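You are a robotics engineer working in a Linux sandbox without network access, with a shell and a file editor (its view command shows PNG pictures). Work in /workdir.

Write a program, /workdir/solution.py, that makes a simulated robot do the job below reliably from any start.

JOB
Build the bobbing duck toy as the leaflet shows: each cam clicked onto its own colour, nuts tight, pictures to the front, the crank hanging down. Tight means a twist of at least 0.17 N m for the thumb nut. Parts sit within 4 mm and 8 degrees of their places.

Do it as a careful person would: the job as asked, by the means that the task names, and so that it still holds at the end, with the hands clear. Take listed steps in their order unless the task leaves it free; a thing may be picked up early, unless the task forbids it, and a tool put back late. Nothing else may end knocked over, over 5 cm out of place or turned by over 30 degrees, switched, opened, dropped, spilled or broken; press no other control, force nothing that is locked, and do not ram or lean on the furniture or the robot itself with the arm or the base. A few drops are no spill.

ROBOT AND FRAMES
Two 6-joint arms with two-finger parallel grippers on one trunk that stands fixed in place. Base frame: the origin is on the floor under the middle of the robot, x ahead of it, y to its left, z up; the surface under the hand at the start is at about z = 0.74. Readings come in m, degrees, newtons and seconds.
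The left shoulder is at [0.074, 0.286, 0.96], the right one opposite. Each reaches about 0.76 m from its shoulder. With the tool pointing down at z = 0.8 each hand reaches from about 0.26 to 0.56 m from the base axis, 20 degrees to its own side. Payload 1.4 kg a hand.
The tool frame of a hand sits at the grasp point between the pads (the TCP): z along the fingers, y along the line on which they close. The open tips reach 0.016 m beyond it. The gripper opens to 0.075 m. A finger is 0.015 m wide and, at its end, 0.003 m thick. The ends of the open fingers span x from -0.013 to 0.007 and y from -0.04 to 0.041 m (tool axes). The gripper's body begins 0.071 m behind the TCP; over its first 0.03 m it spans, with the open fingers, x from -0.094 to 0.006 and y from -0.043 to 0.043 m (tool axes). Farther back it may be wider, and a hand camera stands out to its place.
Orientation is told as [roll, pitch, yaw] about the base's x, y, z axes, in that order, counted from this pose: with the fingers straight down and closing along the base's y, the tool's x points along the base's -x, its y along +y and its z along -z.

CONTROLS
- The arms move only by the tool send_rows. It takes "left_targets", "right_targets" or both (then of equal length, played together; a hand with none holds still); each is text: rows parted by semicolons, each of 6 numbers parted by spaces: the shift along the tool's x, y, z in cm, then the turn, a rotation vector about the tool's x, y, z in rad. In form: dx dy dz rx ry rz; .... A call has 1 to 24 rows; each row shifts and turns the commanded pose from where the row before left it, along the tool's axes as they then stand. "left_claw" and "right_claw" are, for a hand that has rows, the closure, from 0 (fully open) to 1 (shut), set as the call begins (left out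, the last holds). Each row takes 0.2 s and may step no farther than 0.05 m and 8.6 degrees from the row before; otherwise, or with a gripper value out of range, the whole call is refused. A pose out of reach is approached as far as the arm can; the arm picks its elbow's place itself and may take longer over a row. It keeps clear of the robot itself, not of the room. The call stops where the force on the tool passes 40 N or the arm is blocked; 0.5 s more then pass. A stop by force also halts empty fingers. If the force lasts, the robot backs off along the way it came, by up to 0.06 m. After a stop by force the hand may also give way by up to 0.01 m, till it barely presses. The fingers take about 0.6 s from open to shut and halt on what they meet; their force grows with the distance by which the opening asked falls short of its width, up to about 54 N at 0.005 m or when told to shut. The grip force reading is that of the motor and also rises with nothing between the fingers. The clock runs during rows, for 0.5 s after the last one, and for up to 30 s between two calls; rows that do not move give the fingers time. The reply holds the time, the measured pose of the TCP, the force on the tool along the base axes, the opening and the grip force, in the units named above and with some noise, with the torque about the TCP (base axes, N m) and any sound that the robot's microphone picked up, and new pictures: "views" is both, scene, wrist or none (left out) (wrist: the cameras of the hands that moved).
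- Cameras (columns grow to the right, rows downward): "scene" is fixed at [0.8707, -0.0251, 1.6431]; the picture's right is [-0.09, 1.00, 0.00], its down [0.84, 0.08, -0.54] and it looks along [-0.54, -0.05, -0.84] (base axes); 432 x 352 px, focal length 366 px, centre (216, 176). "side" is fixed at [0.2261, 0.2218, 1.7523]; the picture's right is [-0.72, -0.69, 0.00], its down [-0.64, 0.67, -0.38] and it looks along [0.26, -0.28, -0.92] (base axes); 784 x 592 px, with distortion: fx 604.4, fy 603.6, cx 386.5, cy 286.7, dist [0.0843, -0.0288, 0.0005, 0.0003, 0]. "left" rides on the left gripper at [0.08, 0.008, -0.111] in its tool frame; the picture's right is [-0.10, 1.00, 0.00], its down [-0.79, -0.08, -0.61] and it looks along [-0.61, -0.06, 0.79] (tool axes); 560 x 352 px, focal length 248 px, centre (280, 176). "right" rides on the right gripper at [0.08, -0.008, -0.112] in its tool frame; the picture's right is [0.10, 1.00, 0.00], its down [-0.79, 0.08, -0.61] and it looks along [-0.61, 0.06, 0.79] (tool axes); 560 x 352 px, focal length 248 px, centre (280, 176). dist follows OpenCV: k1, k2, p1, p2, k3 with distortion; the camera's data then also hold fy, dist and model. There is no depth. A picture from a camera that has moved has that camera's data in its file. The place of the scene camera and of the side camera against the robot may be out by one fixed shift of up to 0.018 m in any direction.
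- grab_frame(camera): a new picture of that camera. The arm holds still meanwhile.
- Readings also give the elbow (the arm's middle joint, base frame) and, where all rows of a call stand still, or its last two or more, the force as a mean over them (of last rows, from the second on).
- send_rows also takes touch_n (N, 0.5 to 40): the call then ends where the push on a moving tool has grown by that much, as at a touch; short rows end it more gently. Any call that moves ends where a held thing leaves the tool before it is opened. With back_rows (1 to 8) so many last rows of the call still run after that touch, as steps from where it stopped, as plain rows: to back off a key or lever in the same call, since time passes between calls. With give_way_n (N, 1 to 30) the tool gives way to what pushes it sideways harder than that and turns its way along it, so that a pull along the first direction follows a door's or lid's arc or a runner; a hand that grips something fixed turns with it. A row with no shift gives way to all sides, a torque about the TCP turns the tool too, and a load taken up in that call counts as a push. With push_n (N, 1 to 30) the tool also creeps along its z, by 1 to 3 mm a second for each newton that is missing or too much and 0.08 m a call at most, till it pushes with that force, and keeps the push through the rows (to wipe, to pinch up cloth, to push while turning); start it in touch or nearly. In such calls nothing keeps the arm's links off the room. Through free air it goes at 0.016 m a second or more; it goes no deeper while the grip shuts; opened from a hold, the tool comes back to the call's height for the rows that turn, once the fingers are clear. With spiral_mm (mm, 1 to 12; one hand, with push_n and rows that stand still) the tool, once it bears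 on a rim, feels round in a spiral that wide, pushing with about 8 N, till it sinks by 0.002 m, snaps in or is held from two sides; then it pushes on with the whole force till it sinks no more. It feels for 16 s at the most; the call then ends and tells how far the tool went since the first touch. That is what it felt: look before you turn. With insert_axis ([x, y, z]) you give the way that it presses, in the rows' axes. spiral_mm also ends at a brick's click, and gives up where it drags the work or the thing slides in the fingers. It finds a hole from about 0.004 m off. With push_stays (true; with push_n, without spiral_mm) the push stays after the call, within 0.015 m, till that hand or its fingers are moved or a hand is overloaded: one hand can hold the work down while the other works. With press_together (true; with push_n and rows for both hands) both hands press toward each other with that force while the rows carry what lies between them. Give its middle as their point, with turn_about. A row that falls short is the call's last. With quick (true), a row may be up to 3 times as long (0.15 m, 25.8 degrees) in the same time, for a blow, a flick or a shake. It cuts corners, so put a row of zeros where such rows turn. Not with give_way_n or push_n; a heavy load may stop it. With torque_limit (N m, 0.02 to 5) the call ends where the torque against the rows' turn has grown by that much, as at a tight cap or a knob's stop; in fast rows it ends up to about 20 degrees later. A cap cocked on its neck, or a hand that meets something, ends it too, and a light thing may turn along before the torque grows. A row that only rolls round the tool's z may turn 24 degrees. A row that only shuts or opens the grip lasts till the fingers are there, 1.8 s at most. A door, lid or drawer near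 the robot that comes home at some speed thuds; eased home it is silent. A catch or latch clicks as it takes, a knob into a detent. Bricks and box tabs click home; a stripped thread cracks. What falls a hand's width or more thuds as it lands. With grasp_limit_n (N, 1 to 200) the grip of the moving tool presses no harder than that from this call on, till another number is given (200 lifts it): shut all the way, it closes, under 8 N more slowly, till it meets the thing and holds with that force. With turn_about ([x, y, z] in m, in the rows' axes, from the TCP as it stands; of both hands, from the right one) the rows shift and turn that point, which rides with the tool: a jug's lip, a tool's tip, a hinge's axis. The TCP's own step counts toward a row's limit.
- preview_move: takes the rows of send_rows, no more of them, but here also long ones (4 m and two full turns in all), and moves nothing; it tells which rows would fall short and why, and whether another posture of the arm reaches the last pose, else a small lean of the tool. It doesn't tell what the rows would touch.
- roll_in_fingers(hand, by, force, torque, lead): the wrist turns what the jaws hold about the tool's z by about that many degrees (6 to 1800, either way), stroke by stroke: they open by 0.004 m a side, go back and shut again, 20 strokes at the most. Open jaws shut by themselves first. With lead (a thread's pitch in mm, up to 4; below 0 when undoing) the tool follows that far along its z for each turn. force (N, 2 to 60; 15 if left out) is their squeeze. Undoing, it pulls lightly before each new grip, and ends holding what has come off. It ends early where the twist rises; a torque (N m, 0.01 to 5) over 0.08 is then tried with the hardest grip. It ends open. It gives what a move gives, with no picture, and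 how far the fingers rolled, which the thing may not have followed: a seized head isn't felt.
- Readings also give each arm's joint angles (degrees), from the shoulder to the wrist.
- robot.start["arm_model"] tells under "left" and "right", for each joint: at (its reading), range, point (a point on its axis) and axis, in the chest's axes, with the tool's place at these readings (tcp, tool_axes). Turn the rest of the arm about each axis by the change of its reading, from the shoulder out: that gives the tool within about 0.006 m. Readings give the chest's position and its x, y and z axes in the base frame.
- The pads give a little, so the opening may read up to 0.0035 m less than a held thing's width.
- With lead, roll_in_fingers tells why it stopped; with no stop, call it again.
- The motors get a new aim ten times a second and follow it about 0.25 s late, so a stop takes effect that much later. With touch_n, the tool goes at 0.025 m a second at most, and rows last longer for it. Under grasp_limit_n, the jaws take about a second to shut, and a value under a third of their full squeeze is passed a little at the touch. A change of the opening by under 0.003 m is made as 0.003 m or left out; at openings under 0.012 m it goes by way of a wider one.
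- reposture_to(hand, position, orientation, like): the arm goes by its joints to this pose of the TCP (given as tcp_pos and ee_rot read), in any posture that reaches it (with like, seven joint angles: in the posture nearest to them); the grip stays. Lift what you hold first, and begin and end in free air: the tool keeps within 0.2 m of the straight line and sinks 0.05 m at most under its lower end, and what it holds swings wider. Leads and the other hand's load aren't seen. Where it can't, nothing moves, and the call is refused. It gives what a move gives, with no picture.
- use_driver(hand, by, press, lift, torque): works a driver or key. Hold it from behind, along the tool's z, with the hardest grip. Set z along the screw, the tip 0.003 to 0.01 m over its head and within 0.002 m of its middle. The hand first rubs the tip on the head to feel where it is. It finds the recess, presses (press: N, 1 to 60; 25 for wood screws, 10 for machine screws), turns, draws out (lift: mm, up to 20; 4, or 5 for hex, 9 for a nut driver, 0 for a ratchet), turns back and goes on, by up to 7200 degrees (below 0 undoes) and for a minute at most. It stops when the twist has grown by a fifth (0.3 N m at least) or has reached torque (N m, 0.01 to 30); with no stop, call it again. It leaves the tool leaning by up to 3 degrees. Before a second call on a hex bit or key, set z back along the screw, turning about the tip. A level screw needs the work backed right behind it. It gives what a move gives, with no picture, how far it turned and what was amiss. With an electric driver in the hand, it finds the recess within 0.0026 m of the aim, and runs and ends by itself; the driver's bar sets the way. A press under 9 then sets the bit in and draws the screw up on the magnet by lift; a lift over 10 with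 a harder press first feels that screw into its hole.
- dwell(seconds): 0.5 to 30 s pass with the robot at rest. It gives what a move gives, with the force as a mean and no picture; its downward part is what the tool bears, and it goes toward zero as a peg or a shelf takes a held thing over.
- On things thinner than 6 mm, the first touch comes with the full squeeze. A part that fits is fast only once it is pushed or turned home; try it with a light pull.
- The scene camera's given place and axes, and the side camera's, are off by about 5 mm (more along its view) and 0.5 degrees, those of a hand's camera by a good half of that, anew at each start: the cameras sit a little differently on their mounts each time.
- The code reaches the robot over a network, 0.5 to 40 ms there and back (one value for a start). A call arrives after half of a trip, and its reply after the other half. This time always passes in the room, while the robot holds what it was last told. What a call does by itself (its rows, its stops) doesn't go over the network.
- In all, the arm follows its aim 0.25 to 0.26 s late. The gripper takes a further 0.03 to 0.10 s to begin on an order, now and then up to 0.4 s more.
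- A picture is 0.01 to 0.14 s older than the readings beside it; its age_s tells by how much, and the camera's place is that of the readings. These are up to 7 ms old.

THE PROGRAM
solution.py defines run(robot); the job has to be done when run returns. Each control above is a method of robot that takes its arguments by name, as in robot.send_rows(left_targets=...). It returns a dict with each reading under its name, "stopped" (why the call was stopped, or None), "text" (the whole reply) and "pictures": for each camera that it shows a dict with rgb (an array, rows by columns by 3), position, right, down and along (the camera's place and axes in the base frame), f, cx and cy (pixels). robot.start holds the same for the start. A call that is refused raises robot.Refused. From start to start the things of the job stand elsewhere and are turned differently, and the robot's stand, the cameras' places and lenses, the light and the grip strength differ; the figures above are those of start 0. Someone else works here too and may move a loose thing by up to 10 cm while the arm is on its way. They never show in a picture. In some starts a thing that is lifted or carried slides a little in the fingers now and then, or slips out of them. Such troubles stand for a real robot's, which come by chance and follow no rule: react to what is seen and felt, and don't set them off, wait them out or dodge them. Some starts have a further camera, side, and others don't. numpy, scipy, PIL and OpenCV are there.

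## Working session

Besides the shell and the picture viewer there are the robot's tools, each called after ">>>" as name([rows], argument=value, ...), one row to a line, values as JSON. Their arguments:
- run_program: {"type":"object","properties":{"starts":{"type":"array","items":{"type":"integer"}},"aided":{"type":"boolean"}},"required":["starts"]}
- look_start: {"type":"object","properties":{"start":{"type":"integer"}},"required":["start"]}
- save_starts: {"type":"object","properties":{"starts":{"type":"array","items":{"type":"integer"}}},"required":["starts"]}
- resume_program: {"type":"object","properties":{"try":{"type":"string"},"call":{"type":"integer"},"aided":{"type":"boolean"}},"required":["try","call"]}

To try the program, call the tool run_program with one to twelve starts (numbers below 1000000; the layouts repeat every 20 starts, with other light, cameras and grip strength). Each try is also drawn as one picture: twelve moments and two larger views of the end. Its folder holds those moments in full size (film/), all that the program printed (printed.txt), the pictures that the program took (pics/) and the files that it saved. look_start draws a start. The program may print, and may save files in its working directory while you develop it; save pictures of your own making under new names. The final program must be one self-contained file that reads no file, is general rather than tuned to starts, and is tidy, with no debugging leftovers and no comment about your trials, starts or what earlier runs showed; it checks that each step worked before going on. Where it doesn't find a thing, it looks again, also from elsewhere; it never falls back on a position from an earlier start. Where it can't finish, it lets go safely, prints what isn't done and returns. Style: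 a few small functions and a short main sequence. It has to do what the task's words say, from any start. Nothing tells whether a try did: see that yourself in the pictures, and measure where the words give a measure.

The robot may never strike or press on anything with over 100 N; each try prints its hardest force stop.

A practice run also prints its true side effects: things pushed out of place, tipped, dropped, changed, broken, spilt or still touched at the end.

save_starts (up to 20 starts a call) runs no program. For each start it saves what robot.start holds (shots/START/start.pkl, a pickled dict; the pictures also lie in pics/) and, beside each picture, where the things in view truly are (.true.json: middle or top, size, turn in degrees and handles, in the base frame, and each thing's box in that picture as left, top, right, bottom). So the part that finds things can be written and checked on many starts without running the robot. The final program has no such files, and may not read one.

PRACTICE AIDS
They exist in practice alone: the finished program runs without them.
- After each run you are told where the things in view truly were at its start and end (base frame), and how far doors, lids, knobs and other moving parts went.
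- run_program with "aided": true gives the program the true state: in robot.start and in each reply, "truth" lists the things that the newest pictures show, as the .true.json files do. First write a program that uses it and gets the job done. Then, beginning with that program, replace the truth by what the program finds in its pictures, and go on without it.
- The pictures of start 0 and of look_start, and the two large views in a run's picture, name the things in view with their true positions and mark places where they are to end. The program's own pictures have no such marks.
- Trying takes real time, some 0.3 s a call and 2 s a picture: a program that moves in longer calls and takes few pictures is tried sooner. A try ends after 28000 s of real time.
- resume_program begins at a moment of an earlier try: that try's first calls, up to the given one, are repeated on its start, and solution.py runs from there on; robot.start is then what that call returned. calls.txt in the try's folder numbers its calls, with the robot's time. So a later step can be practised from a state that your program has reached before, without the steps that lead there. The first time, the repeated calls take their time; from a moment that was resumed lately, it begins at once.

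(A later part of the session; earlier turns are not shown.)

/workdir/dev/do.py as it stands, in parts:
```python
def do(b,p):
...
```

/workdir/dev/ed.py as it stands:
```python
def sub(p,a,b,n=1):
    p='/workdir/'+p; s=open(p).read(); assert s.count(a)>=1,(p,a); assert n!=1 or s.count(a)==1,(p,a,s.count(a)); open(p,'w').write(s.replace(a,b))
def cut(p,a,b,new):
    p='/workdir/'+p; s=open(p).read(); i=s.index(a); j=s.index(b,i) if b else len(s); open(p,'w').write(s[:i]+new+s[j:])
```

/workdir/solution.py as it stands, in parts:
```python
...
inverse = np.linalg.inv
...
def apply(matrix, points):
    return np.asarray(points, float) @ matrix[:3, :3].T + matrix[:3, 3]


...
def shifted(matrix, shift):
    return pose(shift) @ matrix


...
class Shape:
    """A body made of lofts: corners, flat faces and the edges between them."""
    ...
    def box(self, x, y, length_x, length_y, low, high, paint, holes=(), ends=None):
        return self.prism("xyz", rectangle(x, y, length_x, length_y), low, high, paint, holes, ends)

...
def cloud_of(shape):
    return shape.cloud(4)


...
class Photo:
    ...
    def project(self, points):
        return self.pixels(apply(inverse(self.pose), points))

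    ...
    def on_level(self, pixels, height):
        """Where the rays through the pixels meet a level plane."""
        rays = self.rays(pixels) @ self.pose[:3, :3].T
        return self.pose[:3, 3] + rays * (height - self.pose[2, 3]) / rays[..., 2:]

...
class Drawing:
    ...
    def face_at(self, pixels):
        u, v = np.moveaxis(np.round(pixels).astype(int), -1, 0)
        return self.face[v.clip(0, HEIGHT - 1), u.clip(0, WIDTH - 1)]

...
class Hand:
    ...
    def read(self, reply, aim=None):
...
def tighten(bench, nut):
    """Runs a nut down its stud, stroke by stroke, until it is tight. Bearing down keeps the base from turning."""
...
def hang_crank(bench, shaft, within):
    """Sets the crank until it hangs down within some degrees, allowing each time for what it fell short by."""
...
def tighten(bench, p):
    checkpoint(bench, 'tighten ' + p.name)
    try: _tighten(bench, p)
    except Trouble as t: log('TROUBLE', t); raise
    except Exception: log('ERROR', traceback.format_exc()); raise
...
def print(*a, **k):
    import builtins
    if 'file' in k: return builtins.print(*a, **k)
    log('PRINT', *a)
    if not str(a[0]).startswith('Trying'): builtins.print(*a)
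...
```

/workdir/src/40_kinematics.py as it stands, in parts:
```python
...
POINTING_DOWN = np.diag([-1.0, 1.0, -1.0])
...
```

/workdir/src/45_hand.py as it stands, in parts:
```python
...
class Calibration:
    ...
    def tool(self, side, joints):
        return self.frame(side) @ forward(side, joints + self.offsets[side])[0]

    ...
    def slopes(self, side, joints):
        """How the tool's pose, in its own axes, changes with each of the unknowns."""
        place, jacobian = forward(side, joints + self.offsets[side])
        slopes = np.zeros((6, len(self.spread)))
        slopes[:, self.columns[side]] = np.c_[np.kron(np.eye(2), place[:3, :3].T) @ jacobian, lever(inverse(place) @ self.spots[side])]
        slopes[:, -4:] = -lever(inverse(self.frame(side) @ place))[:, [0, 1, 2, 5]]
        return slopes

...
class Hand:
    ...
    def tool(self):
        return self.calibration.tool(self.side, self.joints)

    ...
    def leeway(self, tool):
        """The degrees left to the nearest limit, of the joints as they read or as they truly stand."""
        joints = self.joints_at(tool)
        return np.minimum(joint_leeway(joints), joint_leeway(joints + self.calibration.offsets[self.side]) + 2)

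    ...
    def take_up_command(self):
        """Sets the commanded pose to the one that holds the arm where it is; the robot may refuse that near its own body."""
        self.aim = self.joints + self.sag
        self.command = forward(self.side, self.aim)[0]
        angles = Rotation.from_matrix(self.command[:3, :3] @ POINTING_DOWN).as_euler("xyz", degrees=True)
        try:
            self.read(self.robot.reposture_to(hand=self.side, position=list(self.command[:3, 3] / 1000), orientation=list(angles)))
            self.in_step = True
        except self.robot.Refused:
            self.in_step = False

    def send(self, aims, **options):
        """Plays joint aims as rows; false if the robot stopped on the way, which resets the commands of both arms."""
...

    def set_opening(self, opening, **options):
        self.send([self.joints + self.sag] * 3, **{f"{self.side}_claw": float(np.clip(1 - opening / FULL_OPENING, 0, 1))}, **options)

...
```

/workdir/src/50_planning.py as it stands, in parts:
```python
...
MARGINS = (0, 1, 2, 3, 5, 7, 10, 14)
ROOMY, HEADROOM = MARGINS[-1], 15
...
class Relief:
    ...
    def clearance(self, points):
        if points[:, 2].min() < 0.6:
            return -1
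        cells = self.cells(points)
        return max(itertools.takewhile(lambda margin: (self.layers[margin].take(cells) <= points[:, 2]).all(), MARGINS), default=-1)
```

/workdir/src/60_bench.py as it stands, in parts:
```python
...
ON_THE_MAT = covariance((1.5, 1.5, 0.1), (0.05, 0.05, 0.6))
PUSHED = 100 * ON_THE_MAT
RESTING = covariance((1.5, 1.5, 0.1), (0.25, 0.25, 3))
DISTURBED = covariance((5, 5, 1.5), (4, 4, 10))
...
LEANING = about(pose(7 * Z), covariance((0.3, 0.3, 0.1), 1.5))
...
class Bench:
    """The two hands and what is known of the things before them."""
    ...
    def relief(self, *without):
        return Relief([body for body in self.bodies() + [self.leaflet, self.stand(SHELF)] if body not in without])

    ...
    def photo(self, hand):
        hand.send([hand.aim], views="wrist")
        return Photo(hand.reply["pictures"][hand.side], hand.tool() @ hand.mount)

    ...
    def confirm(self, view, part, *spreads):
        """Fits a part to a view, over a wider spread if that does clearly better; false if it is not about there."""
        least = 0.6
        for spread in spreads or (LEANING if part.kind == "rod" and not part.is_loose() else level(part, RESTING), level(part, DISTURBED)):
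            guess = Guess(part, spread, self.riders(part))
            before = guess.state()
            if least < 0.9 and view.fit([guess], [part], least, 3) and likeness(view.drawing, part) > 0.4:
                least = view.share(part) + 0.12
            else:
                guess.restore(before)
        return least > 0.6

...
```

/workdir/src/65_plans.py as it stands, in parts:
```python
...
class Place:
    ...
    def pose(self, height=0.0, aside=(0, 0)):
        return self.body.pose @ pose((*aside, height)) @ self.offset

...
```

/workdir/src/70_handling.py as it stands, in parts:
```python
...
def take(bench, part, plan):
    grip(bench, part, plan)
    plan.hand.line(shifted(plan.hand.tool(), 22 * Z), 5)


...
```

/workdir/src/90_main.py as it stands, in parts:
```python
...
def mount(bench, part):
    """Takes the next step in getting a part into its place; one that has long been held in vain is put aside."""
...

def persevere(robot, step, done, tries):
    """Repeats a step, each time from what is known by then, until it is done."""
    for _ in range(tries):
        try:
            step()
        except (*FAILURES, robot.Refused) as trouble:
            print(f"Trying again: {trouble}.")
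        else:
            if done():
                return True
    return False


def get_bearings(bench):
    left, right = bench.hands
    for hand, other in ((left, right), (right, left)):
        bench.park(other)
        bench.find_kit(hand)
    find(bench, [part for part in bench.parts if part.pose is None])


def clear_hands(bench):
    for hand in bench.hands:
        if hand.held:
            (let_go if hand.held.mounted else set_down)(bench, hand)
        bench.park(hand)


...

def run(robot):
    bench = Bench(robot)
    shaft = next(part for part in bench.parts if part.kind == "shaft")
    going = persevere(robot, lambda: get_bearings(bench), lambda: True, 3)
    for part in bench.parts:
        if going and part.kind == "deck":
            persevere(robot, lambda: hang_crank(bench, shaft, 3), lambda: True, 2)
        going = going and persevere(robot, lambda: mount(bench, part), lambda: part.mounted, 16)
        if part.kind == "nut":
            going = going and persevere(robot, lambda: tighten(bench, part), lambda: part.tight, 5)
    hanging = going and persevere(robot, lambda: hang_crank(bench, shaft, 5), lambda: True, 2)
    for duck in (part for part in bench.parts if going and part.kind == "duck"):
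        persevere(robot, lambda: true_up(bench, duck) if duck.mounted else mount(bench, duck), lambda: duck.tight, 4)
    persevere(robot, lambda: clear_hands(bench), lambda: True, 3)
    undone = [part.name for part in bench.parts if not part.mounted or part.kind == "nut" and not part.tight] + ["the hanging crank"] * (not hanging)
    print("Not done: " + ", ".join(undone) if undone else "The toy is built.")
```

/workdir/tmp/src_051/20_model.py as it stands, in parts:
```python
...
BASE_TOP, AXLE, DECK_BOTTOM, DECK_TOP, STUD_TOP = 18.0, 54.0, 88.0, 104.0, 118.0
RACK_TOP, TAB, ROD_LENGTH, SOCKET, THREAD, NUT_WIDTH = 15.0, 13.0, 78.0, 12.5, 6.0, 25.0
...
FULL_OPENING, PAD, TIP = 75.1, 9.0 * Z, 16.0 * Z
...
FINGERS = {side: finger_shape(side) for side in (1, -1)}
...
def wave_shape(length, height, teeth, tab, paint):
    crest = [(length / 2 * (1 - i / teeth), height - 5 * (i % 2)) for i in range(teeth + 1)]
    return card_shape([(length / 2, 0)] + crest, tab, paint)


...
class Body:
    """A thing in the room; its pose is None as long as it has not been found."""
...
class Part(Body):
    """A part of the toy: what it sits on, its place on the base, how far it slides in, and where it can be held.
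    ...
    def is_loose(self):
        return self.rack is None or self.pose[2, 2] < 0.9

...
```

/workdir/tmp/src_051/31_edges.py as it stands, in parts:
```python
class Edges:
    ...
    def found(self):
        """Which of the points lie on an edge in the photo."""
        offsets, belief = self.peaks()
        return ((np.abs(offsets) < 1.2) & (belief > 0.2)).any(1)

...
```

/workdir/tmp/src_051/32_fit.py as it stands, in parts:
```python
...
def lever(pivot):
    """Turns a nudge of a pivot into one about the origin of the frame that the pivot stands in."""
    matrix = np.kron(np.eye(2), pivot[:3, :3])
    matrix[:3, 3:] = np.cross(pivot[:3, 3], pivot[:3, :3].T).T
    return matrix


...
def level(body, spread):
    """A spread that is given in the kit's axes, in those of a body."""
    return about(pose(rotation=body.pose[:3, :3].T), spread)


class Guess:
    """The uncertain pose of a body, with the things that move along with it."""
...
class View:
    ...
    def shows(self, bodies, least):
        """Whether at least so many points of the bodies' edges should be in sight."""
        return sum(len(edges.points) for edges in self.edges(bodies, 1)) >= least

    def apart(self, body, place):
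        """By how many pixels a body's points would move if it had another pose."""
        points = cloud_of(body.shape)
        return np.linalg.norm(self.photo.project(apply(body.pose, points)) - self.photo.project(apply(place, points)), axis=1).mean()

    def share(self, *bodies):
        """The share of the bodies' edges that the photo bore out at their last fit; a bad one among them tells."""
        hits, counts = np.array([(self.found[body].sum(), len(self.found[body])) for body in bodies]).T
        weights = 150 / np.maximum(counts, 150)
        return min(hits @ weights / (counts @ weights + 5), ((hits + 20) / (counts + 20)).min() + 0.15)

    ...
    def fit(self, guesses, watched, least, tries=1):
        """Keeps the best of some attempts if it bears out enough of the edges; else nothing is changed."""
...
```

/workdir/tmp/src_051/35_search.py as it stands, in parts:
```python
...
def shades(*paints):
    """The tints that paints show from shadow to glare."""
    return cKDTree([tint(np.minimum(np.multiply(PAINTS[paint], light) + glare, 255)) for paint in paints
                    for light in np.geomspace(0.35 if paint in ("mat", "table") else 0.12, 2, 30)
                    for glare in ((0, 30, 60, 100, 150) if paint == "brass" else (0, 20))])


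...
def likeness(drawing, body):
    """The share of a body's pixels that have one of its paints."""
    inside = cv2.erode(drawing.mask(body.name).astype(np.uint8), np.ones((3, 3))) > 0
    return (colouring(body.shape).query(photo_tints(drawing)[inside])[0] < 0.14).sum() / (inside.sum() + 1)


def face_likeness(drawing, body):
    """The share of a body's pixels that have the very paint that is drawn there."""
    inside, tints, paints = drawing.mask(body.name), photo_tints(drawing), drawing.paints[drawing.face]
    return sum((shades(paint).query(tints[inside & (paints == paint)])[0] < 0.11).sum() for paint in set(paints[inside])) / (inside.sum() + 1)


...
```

```bash
cd /workdir; cat build.py; python3 build.py; python3 - <<'E'
import ast,re,collections
s=open('solution.py').read(); t=ast.parse(s)
words=collections.Counter(re.findall(r'[A-Za-z_]\w*',s))
defs=set()
for n in ast.walk(t):
    if isinstance(n,(ast.FunctionDef,ast.ClassDef)): defs.add(n.name)
    elif isinstance(n,ast.Name) and isinstance(n.ctx,ast.Store): defs.add(n.id)
    elif isinstance(n,ast.Attribute) and isinstance(n.ctx,ast.Store): defs.add(n.attr)
    elif isinstance(n,ast.alias): defs.add(n.asname or n.name)
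    elif isinstance(n,ast.arg): defs.add(n.arg)
print('once:',[d for d in defs if words[d]<2])
for f in ast.walk(t):
    if isinstance(f,ast.FunctionDef):
        loads={n.id for n in ast.walk(f) if isinstance(n,ast.Name) and isinstance(n.ctx,ast.Load)}
        st={n.id for n in ast.walk(f) if isinstance(n,ast.Name) and isinstance(n.ctx,ast.Store)}|{a.arg for a in f.args.args}
        u=st-loads-{'_','self'}
        if u: print(f.name,u)
L=[len(l) for l in s.split('\n')]; print(len(L),collections.Counter(l//10*10 for l in L if l>100))
print(sorted(((f.end_lineno-f.lineno+1,f.name) for f in ast.walk(t) if isinstance(f,ast.FunctionDef)),reverse=True)[:12])
E
cat src/00_head.py; cat src/20_model.py
```

```text
"""build.py [dev [experiment.py]] -> solution.py"""
import glob,sys
text='\n\n'.join(open(f).read().strip('\n')+'\n' for f in sorted(glob.glob('/workdir/src/*.py')))
if len(sys.argv)>1:
    text+='\n\n'+open('/workdir/dev/hooks.py').read()
    if len(sys.argv)>2 and 'do(' in open(sys.argv[2]).read(): text+='\n\n'+open('/workdir/dev/do.py').read()
    if len(sys.argv)>2: text+='\n\n'+open(sys.argv[2]).read()
compile(text,'solution.py','exec')
open('/workdir/solution.py','w').write(text)
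print(len(text.split('\n')),'lines')
2284 lines
once: []
2284 Counter({100: 99, 110: 83, 120: 47, 130: 17, 140: 3})
[(28, 'put'), (23, 'tighten'), (22, 'set_crank'), (22, 'match_blob'), (21, 'frame_parts'), (20, 'spaced_points'), (20, 'match_mat'), (20, 'draw_out'), (19, 'sightings'), (19, 'send'), (19, 'rough_step'), (19, 'outline_points')]
"""Builds the bobbing duck toy.

Lengths are in millimetres and poses are 4 x 4 matrices. The kit frame has its
origin on the mat under the middle of the toy, x away from the robot, y to the
left and z up.
"""
import contextlib
import functools
import itertools

import cv2
import numpy as np
from scipy.linalg import block_diag
from scipy.optimize import lsq_linear
from scipy.spatial import ConvexHull, cKDTree
from scipy.spatial.transform import Rotation
# ----------------------------------------------------------------- the things

MAT_HEIGHT, TABLE_TOP = 749.0, -3
MAT_X, MAT_Y = (-180, 160), (-380, 380)
GRID_LINES = np.array([((x, MAT_Y[0], 0), (x, MAT_Y[1], 0)) for x in range(-170, 160, 20)]
                      + [((MAT_X[0], y, 0), (MAT_X[1], y, 0)) for y in range(-370, 380, 20)], float).swapaxes(0, 1)
STUDS = ((16, 80), (16, -80))
SEATS = {"red": 45, "green": 0, "blue": -45}
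CAMS = {"red": ((17.9, 17.9), 6.0, 14.4), "green": ((22.0, 15.9), 0.0, 12.3), "blue": ((18.9, 18.9), -5.0, 15.5)}
BASE_TOP, AXLE, DECK_BOTTOM, DECK_TOP, STUD_TOP = 18.0, 54.0, 88.0, 104.0, 118.0
RACK_TOP, TAB, ROD_LENGTH, SOCKET, THREAD, NUT_WIDTH = 15.0, 13.0, 78.0, 12.5, 6.0, 25.0
CARDS = ("wave", "bulrush", "frog")
QUARTER = pose(rotation=turn(Z, 90))
FINGER_SECTIONS = ((-71, -90, 3, 24.5), (-60, -89, 3, 24.5), (-49.8, -65.2, 2, 23.8), (-40, -48, 1.5, 20),
                   (-26, -42.5, 1.9, 14.05), (-10.4, -28.3, 0.9, 7.45), (3, -16.5, 0.1, 5.05), (16, -4.4, 0.1, 2.65))
FULL_OPENING, PAD, TIP = 75.1, 9.0 * Z, 16.0 * Z


def finger_shape(side):
    return Shape().loft("xyz", [(z, [(x, side * y) for x, y in ((heel, inner), (6.1, inner), (6.1, outer), (heel, outer))])
                                for z, heel, inner, outer in FINGER_SECTIONS], "finger")


FINGERS = {side: finger_shape(side) for side in (1, -1)}
PALM = Shape().box(-44, 0, 100, 86, -101, -71, "finger").box(-44, 0, 60, 60, -150, -101, "finger")
WRIST = Shape().box(-44, 0, 90, 90, -260, -150, "finger").box(28, 0, 84, 24, -130, -118, "finger")
WRIST.box(89, 0, 38, 48, -140, -101, "finger")

# The robot's own stand in the base frame, and the room round it that the arms have to leave free.
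STAND = Shape().box(0, 0, 326, 1100, 0, 859, "finger")
SHELF_FRONT, SHELF_TOP = 160.0, 895.0
SHELF = Shape().box(0, 0, 2 * SHELF_FRONT, 1100, 0, SHELF_TOP, "finger")
SHELF.prism("xyz", circle(60, 300, 65), SHELF_TOP, 1030, "finger").prism("xyz", circle(60, -300, 65), SHELF_TOP, 1030, "finger")


def racks_shape():
    shape = Shape().box(125, 270, 26, 190, 0, RACK_TOP, "wood").box(125, -270, 26, 170, 0, RACK_TOP, "wood")
    for x in (-80, -10, 55):
        shape.box(x, 270, 22, 190, 0, RACK_TOP, "wood")
    fork = np.add(mirrored([(16, 0), (16, 46), (5.4, 46), (5.4, 35)]), (120, 0))
    for y in (115, -85):
        shape.prism("xzy", fork, y - 4.5, y + 4.5, "wood")
    return shape


def base_shape():
    shape = Shape().box(5, 0, 80, 250, 0, BASE_TOP, "wood", [rectangle(0, y, 41, 9.3) for y in (100, -100)])
    slots = [rectangle(-48, y, 4.5, length) for y, length in ((0, 23), (72, 14), (-72, 14))]
    shape.box(-48.5, 0, 27, 250, 0, BASE_TOP, "wood", slots, ("wood", "grass"))
    for stud in STUDS:
        shape.prism("xyz", circle(*stud, 2.9, 12), BASE_TOP, STUD_TOP, "steel")
    return shape


def cheek_shape():
    half = [(20, -TAB), (20, 0), (29, 0), (29, 70), (8.3, 70), (5.35, 66), (5.35, 31)]
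    return Shape().prism("xzy", mirrored(half), -4.5, 4.5, "wood")


def shaft_shape():
    shape = Shape()
    for low, high in ((-94.7, -50.6), (-39.4, -5.6), (5.6, 39.4), (50.6, 94.7)):
        shape.prism("xzy", circle(0, 0, 6.9), low, high, "wood")
    for colour, y in SEATS.items():
        shape.prism("xzy", rectangle(0, 0, 10, 10), y - 5.6, y + 5.6, colour)
    shape.prism("xzy", circle(0, 0, 5), 94.7, 110, "wood").prism("xzy", circle(0, 0, 5), -110, -94.7, "wood")
    shape.prism("xzy", arc(0, 0, 7.9, 0, 180, 9) + arc(0, -22, 7.9, 180, 360, 9), -117, -110, "wood")
    return shape.prism("xzy", circle(0, -22, 6.7), -141, -117, "red")


def cam_shape(colour):
    radii, middle, foot = CAMS[colour]
    rim = arc(0, middle, radii, -np.degrees(np.arcsin(foot / radii[1])), 90, 12)
    slot = [(5.25, 5.1), (5.25, middle - foot + 2), (6.5, middle - foot)]
    return Shape().prism("xzy", mirrored(slot + rim), -5, 5, colour)


def deck_shape():
    holes = [circle(*stud, 3.65, 12) for stud in STUDS] + [rectangle(0, y, 11, 11) for y in SEATS.values()]
    holes += [rectangle(19, 0, 4.6, 51.2), rectangle(-19, 0, 4.6, 37.3)]
    return Shape().box(0, 0, 58, 224, 0, DECK_TOP - DECK_BOTTOM, "wood", holes, ("wood", "pond"))


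def nut_shape():
    shape = Shape().prism("xyz", circle(0, 0, 6.5, 12), 0, 4, "olive", [circle(0, 0, 3.1, 12)], ("brass", "brass"))
    return shape.prism("xyz", circle(0, 0, 12.85, 12), 4, 14, "olive", [circle(0, 0, 3.1, 12)], ("brass", "brass"))


def card_shape(half, tab, paint):
    outline = mirrored([(tab / 2, -TAB), (tab / 2, 0)] + half)
    return Shape().prism("yzx", outline, -2, 2, "card", ends=(paint, "card"))


def wave_shape(length, height, teeth, tab, paint):
    crest = [(length / 2 * (1 - i / teeth), height - 5 * (i % 2)) for i in range(teeth + 1)]
    return card_shape([(length / 2, 0)] + crest, tab, paint)


def frog_shape():
    half = [(20, 0), (22.8, 3.5), (20.5, 6.5), (15.5, 7.8), (16.6, 13), (15.8, 19), (13, 24)]
    return card_shape(half + arc(8, 27.3, 5.3, -10, 160, 6) + [(0, 28.3)], 22, "leaf")


def bulrush_shape():
    side = [(13, 0), (15, 32), (11.3, 32), (12.6, 41)] + arc(10, 48.5, (3.9, 9), -30, 210, 7) + [(7, 41), (5.7, 32)]
    return card_shape(side + [(2.9, 32), (2.9, 55)] + arc(0, 62.5, (3.9, 9), -20, 90, 4), 13, "reed")


def rod_shape():
    return Shape().box(0, 0, 10, 10, 0, ROD_LENGTH, "oak")


def duck_shape():
    breast = [(11, 0), (14.5, 3.5), (15.8, 8.5), (14.7, 13), (11.5, 16.5), (14.3, 18.8), (16, 21.4)]
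    head = [(20.5, 22), (22.5, 23.6), (20.5, 25.2)] + arc(8.3, 24.4, 8.2, 10, 215, 10)
    back = [(-4, 18.8), (-11, 16.3), (-18.6, 21.7), (-15.3, 6.5), (-13.8, 3), (-11, 0)]
    return Shape().prism("yzx", breast + head + back, -8.5, 8.5, "yellow")


class Body:
    """A thing in the room; its pose is None as long as it has not been found."""

    def __init__(self, name, shape, place=None):
        self.name, self.shape, self.pose, self.goal = name, shape, place, np.eye(4)


class Part(Body):
    """A part of the toy: what it sits on, its place on the base, how far it slides in, and where it can be held.

    A grip is a point, a closing direction and a width. A makeshift grip only serves to stand the part up.
    """

    def __init__(self, name, shape, parent, goal, depth, grips, turns=1, rack=None, makeshift=()):
        super().__init__(name, shape, rack)
        self.kind, self.middle = name.split()[-1], cloud_of(shape).mean(0)
        self.broad_side = np.eye(3)[np.ptp(shape.corners, axis=0).argmin()]
        self.parent, self.goal, self.depth, self.rack = parent, pose(goal), depth, rack
        self.grips, self.makeshift = grips, list(makeshift)
        self.symmetries = [pose(rotation=turn(Z, 360 * i / turns)) for i in range(turns)]
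        self.mounted, self.last_seen, self.losses, self.vain_tries = False, None, 0, []
        self.turned, self.tight = 0.0, False

    def lose(self):
        self.last_seen, self.pose, self.mounted, self.losses = self.pose, None, False, self.losses + 1

    def is_loose(self):
        return self.rack is None or self.pose[2, 2] < 0.9

    def home(self):
        """Where the part rests once it is put in its place: a nut at the start of its thread."""
        return self.parent.pose @ self.homes()[0] @ pose(THREAD * Z * (self.kind == "nut"))

    def is_home(self):
        """Whether the part sits in its place, where the shaft and the nuts may turn."""
        misses = np.array([difference(self.home(), self.pose @ symmetry) for symmetry in self.symmetries])
        misses[:, 4:] *= (self.kind != "shaft", self.kind != "nut")
        return ((np.linalg.norm(misses[:, :3], axis=1) < 3.8) & (np.degrees(np.linalg.norm(misses[:, 3:], axis=1)) < 7)).any()

    def homes(self):
        """The poses that are right for the part, on what it sits on."""
        return [inverse(self.parent.goal) @ self.goal @ symmetry for symmetry in self.symmetries]


def frame_parts(base):
    cheek_grips = [((0, 0, z), X, 58) for z in (58, 45)] + [((x, 0, 58), Y, 9) for x in (17, -17)] + [((0, 3, 58), X, 58)]
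    cheeks = [Part(f"{side} cheek", cheek_shape(), base, (0, 100 * sign, BASE_TOP), TAB, cheek_grips, 2,
                   pose((125, 270 + 50 * sign, RACK_TOP)) @ QUARTER, [((0, 3, z), X, 58) for z in (32, 8)])
              for side, sign in (("right", -1), ("left", 1))]
    shaft_grips = [((0, y, 0), turn(Y, lean) @ X, 13.8) for lean in (0, -15, 15, -30, -45) for y in (-22, 22)]
    shaft = Part("crank shaft", shaft_shape(), base, (0, 0, AXLE), 39, shaft_grips, 1, pose((120, 15, 40)))
    cams = []
    for colour, y in reversed(SEATS.items()):
        radii, middle, foot = CAMS[colour]
        grips = [((0, side, middle), X, 2 * radii[0]) for side in (0, 3, -3)]
        askew = [((0, 3 * side, middle), way, 2 * np.hypot(*(radii * way[::2])))
                 for side in (1, -1) for way in (turn(Y, 35) @ X, turn(Y, -35) @ X)]
        cams.append(Part(f"{colour} cam", cam_shape(colour), shaft, (0, y, AXLE), 5 + foot - middle, grips, 2, makeshift=askew))
    deck_grips = [((lean / 20, 0, 10 + lean / 2), turn(Y, lean) @ X, 58 + lean / 9) for lean in (0, 3, 6)]
    deck = Part("pond deck", deck_shape(), base, (0, 0, DECK_BOTTOM), STUD_TOP - DECK_BOTTOM, deck_grips, 1, pose((-135, 0, 0)))
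    nut_grips = [((0, 0, 10), turn(Z, 15 + 30 * i) @ X, NUT_WIDTH) for i in range(6)]
    nuts = [Part(f"{side} nut", nut_shape(), base, (*stud, DECK_TOP), STUD_TOP - DECK_TOP, nut_grips, 12,
                 makeshift=[((0, 0, 6), way, width) for _, way, width in nut_grips])
            for side, stud in zip(("left", "right"), STUDS)]
    return [*cheeks, shaft, *cams, deck, *nuts], deck


def scenery_parts(base, deck):
    waves = [Part(f"{paint} wave", wave_shape(length, height, teeth, tab, paint), deck, (x, 0, DECK_TOP), TAB,
                  [((0, 0, height - 7), X, 4)], 1, pose((rack, 290, RACK_TOP)))
             for paint, x, rack, length, height, teeth, tab in (("teal", -19, -10, 150, 19, 7, 36), ("navy", 19, 55, 112, 30, 5, 50))]
    rods, ducks = [], []
    for (colour, y), rack in zip(SEATS.items(), (-210, -270, -330)):
        foot = AXLE + CAMS[colour][1] + CAMS[colour][0][1]
        grips = [((0, y, ROD_LENGTH - 12), axis, 10) for y, axis in ((0, X), (0, Y), (3, X))]
        rods.append(Part(f"{colour} cam's rod", rod_shape(), deck, (0, y, foot), DECK_TOP - foot, grips, 4, pose((125, rack, 1)),
                         [((0, 3, ROD_LENGTH / 2), X, 10)]))
        rods[-1].symmetries += [pose(ROD_LENGTH * Z, turn(X, 180)) @ symmetry for symmetry in rods[-1].symmetries]
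        ducks.append(Part(f"{colour} cam's duck", duck_shape(), rods[-1], (0, y, foot + ROD_LENGTH - SOCKET), SOCKET,
                          [((0, 0, 12), X, 17)], makeshift=[((x, 2, 22.6), turn(X, 2.6) @ Y, 41) for x in (2, -2)]))
    rushes = [Part(f"{side} bulrush", bulrush_shape(), base, (-48, 72 * sign, BASE_TOP), TAB, [((0, 0, 63), X, 4)], 1,
                   pose((-80, 270 + 65 * sign, RACK_TOP))) for side, sign in (("right", -1), ("left", 1))]
    grips = [((0, y, z), X, 4) for y, z in ((0, 24), (8, 28), (-8, 28))]
    frog = Part("card frog", frog_shape(), base, (-48, 0, BASE_TOP), TAB, grips, 1, pose((-80, 270, RACK_TOP)))
    return [*waves, *rods, *ducks, *rushes, frog]


def kit_parts(base):
    """The parts in the order of the leaflet."""
    frame, deck = frame_parts(base)
    return frame + scenery_parts(base, deck)
```

```bash
cd /workdir; awk 'length>=130 {print FILENAME":"FNR": "$0}' src/*.py
```

```text
src/20_model.py:190:              for paint, x, rack, length, height, teeth, tab in (("teal", -19, -10, 150, 19, 7, 36), ("navy", 19, 55, 112, 30, 5, 50))]
src/31_edges.py:91:     keep &= sum(drawing.paints[drawing.face_at(pixels + sign * 4 * across)] == "finger" for sign in (-1, 1)) <= name.startswith("finger")
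src/32_fit.py:116:         return np.linalg.norm(self.photo.project(apply(body.pose, points)) - self.photo.project(apply(place, points)), axis=1).mean()
src/35_search.py:41:     return sum((shades(paint).query(tints[inside & (paints == paint)])[0] < 0.11).sum() for paint in set(paints[inside])) / (inside.sum() + 1)
src/35_search.py:108:             shift = photo.on_level(centre + (np.add(spot, (u, v)) - border - corner) / scale, middle) - photo.on_level(centre, middle)
src/40_kinematics.py:95:     return max(np.linalg.norm(step[:3]) / 42, np.degrees(np.linalg.norm(step[3:])) / 7.5, np.degrees(np.abs(end - start)[:3].max()) / 6)
src/45_hand.py:50:         slopes[:, self.columns[side]] = np.c_[np.kron(np.eye(2), place[:3, :3].T) @ jacobian, lever(inverse(place) @ self.spots[side])]
src/45_hand.py:131:             self.read(self.robot.reposture_to(hand=self.side, position=list(self.command[:3, 3] / 1000), orientation=list(angles)))
src/45_hand.py:216:         self.send([self.joints + self.sag] * 3, **{f"{self.side}_claw": float(np.clip(1 - opening / FULL_OPENING, 0, 1))}, **options)
src/45_hand.py:227:         fingers = [Body(f"finger {self.side} {sign}", shape, tool @ pose(sign * self.width / 2 * Y)) for sign, shape in FINGERS.items()]
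src/50_planning.py:58:         return max(itertools.takewhile(lambda margin: (self.layers[margin].take(cells) <= points[:, 2]).all(), MARGINS), default=-1)
src/60_bench.py:45:         self.leaflet = Body("leaflet", Shape().box(300, 0, 180, 500, 0, 80, "card").box(315, 0, 150, 500, 80, 320, "card"), np.eye(4))
src/60_bench.py:106:         searches = [(near, ON_THE_MAT, 0.72, 2), (near, PUSHED, 0.72, 4), (far, ON_THE_MAT, 0.72, 12), (near, ON_THE_MAT, 0.55, 2)]
src/60_bench.py:162:         for spread in spreads or (LEANING if part.kind == "rod" and not part.is_loose() else level(part, RESTING), level(part, DISTURBED)):
src/60_bench.py:221:             if view.shows([part], least) and view.fit([Guess(part, level(part, spread))], [part], 0.65) and likeness(view.drawing, part) > 0.5:
src/60_bench.py:222:                 found.append((view.share(part) + 0.3 * face_likeness(view.drawing, part) + 0.05 * (part.pose[2, 2] > 0.9), part.pose))
src/65_plans.py:117:         """Where the part could be taken anew: a cheek in the other one's slot; what came in a rack on the mat only if need be."""
src/70_handling.py:4: PECKS = np.array([(0, 0), (0, 0), (1.3, 0), (-1.3, 0), (0, 0.9), (0, -0.9), (2.6, 0), (-2.6, 0), (0, 0), (1.3, 1.3), (-1.3, -1.3),
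src/90_main.py:154:     shift = max(shifts, key=lambda shift: (hand.leeway(shifted(hand.tool(), shift)) > 0, relief.clearance(points + shift + 14 * Z)))
src/90_main.py:176:     undone = [part.name for part in bench.parts if not part.mounted or part.kind == "nut" and not part.tight] + ["the hanging crank"] * (not hanging)
```

```bash
cd /workdir; cat > tmp/e60.py <<'E'
import sys; sys.path.insert(0,'/workdir/dev')
from ed import *
S='src/'
sub(S+'20_model.py','''    waves = [Part(f"{paint} wave", wave_shape(length, height, teeth, tab, paint), deck, (x, 0, DECK_TOP), TAB,
                  [((0, 0, height - 7), X, 4)], 1, pose((rack, 290, RACK_TOP)))
             for paint, x, rack, length, height, teeth, tab in (("teal", -19, -10, 150, 19, 7, 36), ("navy", 19, 55, 112, 30, 5, 50))]
''','''    sizes = (("teal", -19, -10, 150, 19, 7, 36), ("navy", 19, 55, 112, 30, 5, 50))
    waves = [Part(f"{paint} wave", wave_shape(length, height, teeth, tab, paint), deck, (x, 0, DECK_TOP), TAB,
                  [((0, 0, height - 7), X, 4)], 1, pose((rack, 290, RACK_TOP)))
             for paint, x, rack, length, height, teeth, tab in sizes]
''')
sub(S+'31_edges.py','''    keep &= sum(drawing.paints[drawing.face_at(pixels + sign * 4 * across)] == "finger" for sign in (-1, 1)) <= name.startswith("finger")
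''','''    fingers_beside = sum(drawing.paints[drawing.face_at(pixels + sign * 4 * across)] == "finger" for sign in (-1, 1))
    keep &= fingers_beside <= name.startswith("finger")
''')
sub(S+'32_fit.py','''        points = cloud_of(body.shape)
        return np.linalg.norm(self.photo.project(apply(body.pose, points)) - self.photo.project(apply(place, points)), axis=1).mean()
''','''        here, there = (self.photo.project(apply(either, cloud_of(body.shape))) for either in (body.pose, place))
        return np.linalg.norm(here - there, axis=1).mean()
''')
sub(S+'35_search.py','''    return sum((shades(paint).query(tints[inside & (paints == paint)])[0] < 0.11).sum() for paint in set(paints[inside])) / (inside.sum() + 1)
''','''    alike = sum((shades(paint).query(tints[inside & (paints == paint)])[0] < 0.11).sum() for paint in set(paints[inside]))
    return alike / (inside.sum() + 1)
''')
sub(S+'35_search.py','''            shift = photo.on_level(centre + (np.add(spot, (u, v)) - border - corner) / scale, middle) - photo.on_level(centre, middle)
''','''            matched = centre + (np.add(spot, (u, v)) - border - corner) / scale
            shift = photo.on_level(matched, middle) - photo.on_level(centre, middle)
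''')
sub(S+'40_kinematics.py','''    return max(np.linalg.norm(step[:3]) / 42, np.degrees(np.linalg.norm(step[3:])) / 7.5, np.degrees(np.abs(end - start)[:3].max()) / 6)
''','''    heavy = np.degrees(np.abs(end - start)[:3].max())
    return max(np.linalg.norm(step[:3]) / 42, np.degrees(np.linalg.norm(step[3:])) / 7.5, heavy / 6)
''')
sub(S+'45_hand.py','''        slopes = np.zeros((6, len(self.spread)))
        slopes[:, self.columns[side]] = np.c_[np.kron(np.eye(2), place[:3, :3].T) @ jacobian, lever(inverse(place) @ self.spots[side])]
''','''        slopes, footing = np.zeros((6, len(self.spread))), lever(inverse(place) @ self.spots[side])
        slopes[:, self.columns[side]] = np.c_[np.kron(np.eye(2), place[:3, :3].T) @ jacobian, footing]
''')
sub(S+'45_hand.py','''        angles = Rotation.from_matrix(self.command[:3, :3] @ POINTING_DOWN).as_euler("xyz", degrees=True)
        try:
            self.read(self.robot.reposture_to(hand=self.side, position=list(self.command[:3, 3] / 1000), orientation=list(angles)))
''','''        position = self.command[:3, 3] / 1000
        angles = Rotation.from_matrix(self.command[:3, :3] @ POINTING_DOWN).as_euler("xyz", degrees=True)
        try:
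            self.read(self.robot.reposture_to(hand=self.side, position=list(position), orientation=list(angles)))
''')
sub(S+'45_hand.py','''        self.send([self.joints + self.sag] * 3, **{f"{self.side}_claw": float(np.clip(1 - opening / FULL_OPENING, 0, 1))}, **options)
''','''        closure = float(np.clip(1 - opening / FULL_OPENING, 0, 1))
        self.send([self.joints + self.sag] * 3, **{f"{self.side}_claw": closure})
''')
sub(S+'45_hand.py','def set_opening(self, opening, **options):','def set_opening(self, opening):')
sub(S+'45_hand.py','''        fingers = [Body(f"finger {self.side} {sign}", shape, tool @ pose(sign * self.width / 2 * Y)) for sign, shape in FINGERS.items()]
''','''        fingers = [Body(f"finger {self.side} {sign}", shape, tool @ pose(sign * self.width / 2 * Y))
                   for sign, shape in FINGERS.items()]
''')
sub(S+'50_planning.py','''        return max(itertools.takewhile(lambda margin: (self.layers[margin].take(cells) <= points[:, 2]).all(), MARGINS), default=-1)
''','''        kept = itertools.takewhile(lambda margin: (self.layers[margin].take(cells) <= points[:, 2]).all(), MARGINS)
        return max(kept, default=-1)
''')
sub(S+'60_bench.py','''        self.leaflet = Body("leaflet", Shape().box(300, 0, 180, 500, 0, 80, "card").box(315, 0, 150, 500, 80, 320, "card"), np.eye(4))
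''','''        self.leaflet = Body("leaflet", LEAFLET, np.eye(4))
''')
sub(S+'20_model.py','''# The robot's own stand in the base frame''','''LEAFLET = Shape().box(300, 0, 180, 500, 0, 80, "card").box(315, 0, 150, 500, 80, 320, "card")

# The robot's own stand in the base frame''')
sub(S+'60_bench.py','''        searches = [(near, ON_THE_MAT, 0.72, 2), (near, PUSHED, 0.72, 4), (far, ON_THE_MAT, 0.72, 12), (near, ON_THE_MAT, 0.55, 2)]
''','''        searches = [(near, ON_THE_MAT, 0.72, 2), (near, PUSHED, 0.72, 4),
                    (far, ON_THE_MAT, 0.72, 12), (near, ON_THE_MAT, 0.55, 2)]
''')
sub(S+'60_bench.py','''        least = 0.6
        for spread in spreads or (LEANING if part.kind == "rod" and not part.is_loose() else level(part, RESTING), level(part, DISTURBED)):
''','''        least, resting = 0.6, LEANING if part.kind == "rod" and not part.is_loose() else level(part, RESTING)
        for spread in spreads or (resting, level(part, DISTURBED)):
''')
sub(S+'60_bench.py','''            if view.shows([part], least) and view.fit([Guess(part, level(part, spread))], [part], 0.65) and likeness(view.drawing, part) > 0.5:
                found.append((view.share(part) + 0.3 * face_likeness(view.drawing, part) + 0.05 * (part.pose[2, 2] > 0.9), part.pose))
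''','''            fits = view.shows([part], least) and view.fit([Guess(part, level(part, spread))], [part], 0.65)
            if fits and likeness(view.drawing, part) > 0.5:
                upright = part.pose[2, 2] > 0.9
                found.append((view.share(part) + 0.3 * face_likeness(view.drawing, part) + 0.05 * upright, part.pose))
''')
sub(S+'65_plans.py','''"""Where the part could be taken anew: a cheek in the other one's slot; what came in a rack on the mat only if need be."""''',
 '''"""Where the part could be taken anew: in its twin's slot, or on the mat if it is loose or nothing else will do."""''')
sub(S+'70_handling.py','''PECKS = np.array([(0, 0), (0, 0), (1.3, 0), (-1.3, 0), (0, 0.9), (0, -0.9), (2.6, 0), (-2.6, 0), (0, 0), (1.3, 1.3), (-1.3, -1.3),
                  (1.3, -1.3), (-1.3, 1.3), (3.9, 0), (-3.9, 0), (0, 2), (0, -2), (2.6, 2), (-2.6, -2), (2.6, -2), (-2.6, 2)])
''','''PECKS = np.array([(0, 0), (0, 0), (1.3, 0), (-1.3, 0), (0, 0.9), (0, -0.9), (2.6, 0), (-2.6, 0), (0, 0),
                  (1.3, 1.3), (-1.3, -1.3), (1.3, -1.3), (-1.3, 1.3), (3.9, 0), (-3.9, 0), (0, 2), (0, -2),
                  (2.6, 2), (-2.6, -2), (2.6, -2), (-2.6, 2)])
''')
sub(S+'90_main.py','''    shift = max(shifts, key=lambda shift: (hand.leeway(shifted(hand.tool(), shift)) > 0, relief.clearance(points + shift + 14 * Z)))
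    target = shifted(hand.tool(), shift)
''','''    reached = [shift for shift in shifts if hand.leeway(shifted(hand.tool(), shift)) > 0] or shifts
    target = shifted(hand.tool(), max(reached, key=lambda shift: relief.clearance(points + shift + ROOMY * Z)))
''')
cut(S+'90_main.py','def run(robot):',None,'''def assemble(robot, bench, shaft):
    """Mounts the parts in the leaflet's order; false as soon as one of them will not go."""
    for part in bench.parts:
        if part.kind == "deck":
            persevere(robot, 2, lambda: hang_crank(bench, shaft, 3))
        if not persevere(robot, 16, lambda: mount(bench, part), lambda: part.mounted):
            return False
        if part.kind == "nut" and not persevere(robot, 5, lambda: tighten(bench, part)):
            return False
    return True


def finish(robot, bench, shaft):
    """Hangs the crank down and stands the ducks straight; tells what is left amiss."""
    amiss = [] if persevere(robot, 2, lambda: hang_crank(bench, shaft, 5)) else ["the hanging crank"]
    for duck in (part for part in bench.parts if part.kind == "duck"):
        if not persevere(robot, 4, lambda: (true_up if duck.mounted else mount)(bench, duck), lambda: duck.tight):
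            amiss.append(f"the straight stand of the {duck.name}")
    return amiss


def run(robot):
    bench = Bench(robot)
    shaft = next(part for part in bench.parts if part.kind == "shaft")
    assembled = persevere(robot, 3, lambda: get_bearings(bench)) and assemble(robot, bench, shaft)
    amiss = finish(robot, bench, shaft) if assembled else ["the hanging crank"]
    persevere(robot, 3, lambda: clear_hands(bench))
    undone = [f"the {part.name}" for part in bench.parts if not part.mounted or part.kind == "nut" and not part.tight]
    print("Not done: " + ", ".join(undone + amiss) if undone or amiss else "The toy is built.")
''')
sub(S+'90_main.py','def persevere(robot, step, done, tries):','def persevere(robot, tries, step, done=lambda: True):')
E
python3 tmp/e60.py; grep -n "set_opening(.*,.*)" src/*.py | grep -v "def \|opening_for(" ; python3 build.py dev; python3 -c "import runpy; runpy.run_path('solution.py')"; awk 'length>=126 {print FILENAME":"FNR": "length}' src/*.py; rm -rf tmp/src_052; cp -r src tmp/src_052; cd dev; python3 t55.py | tail -3
```

```text
2453 lines
src/10_geometry.py:95: 126
src/20_model.py:35: 128
src/20_model.py:159: 126
src/20_model.py:179: 128
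src/20_model.py:181: 128
src/20_model.py:198: 129
src/65_plans.py:36: 126
src/65_plans.py:89: 129
src/65_plans.py:108: 126
src/70_handling.py:75: 126
src/70_handling.py:104: 127
src/90_main.py:4: 128
[   4.3 -102.4  142.7] [-56.9  50.3  50.1  49.3 -16.1 -29.2]
[   4.2 -101.7  127.7] [-56.9  50.1  53.8  45.8 -16.1 -29.2]
[   4.2 -101.   112.7] [-56.9  50.3  56.9  42.5 -16.1 -29.2]
```

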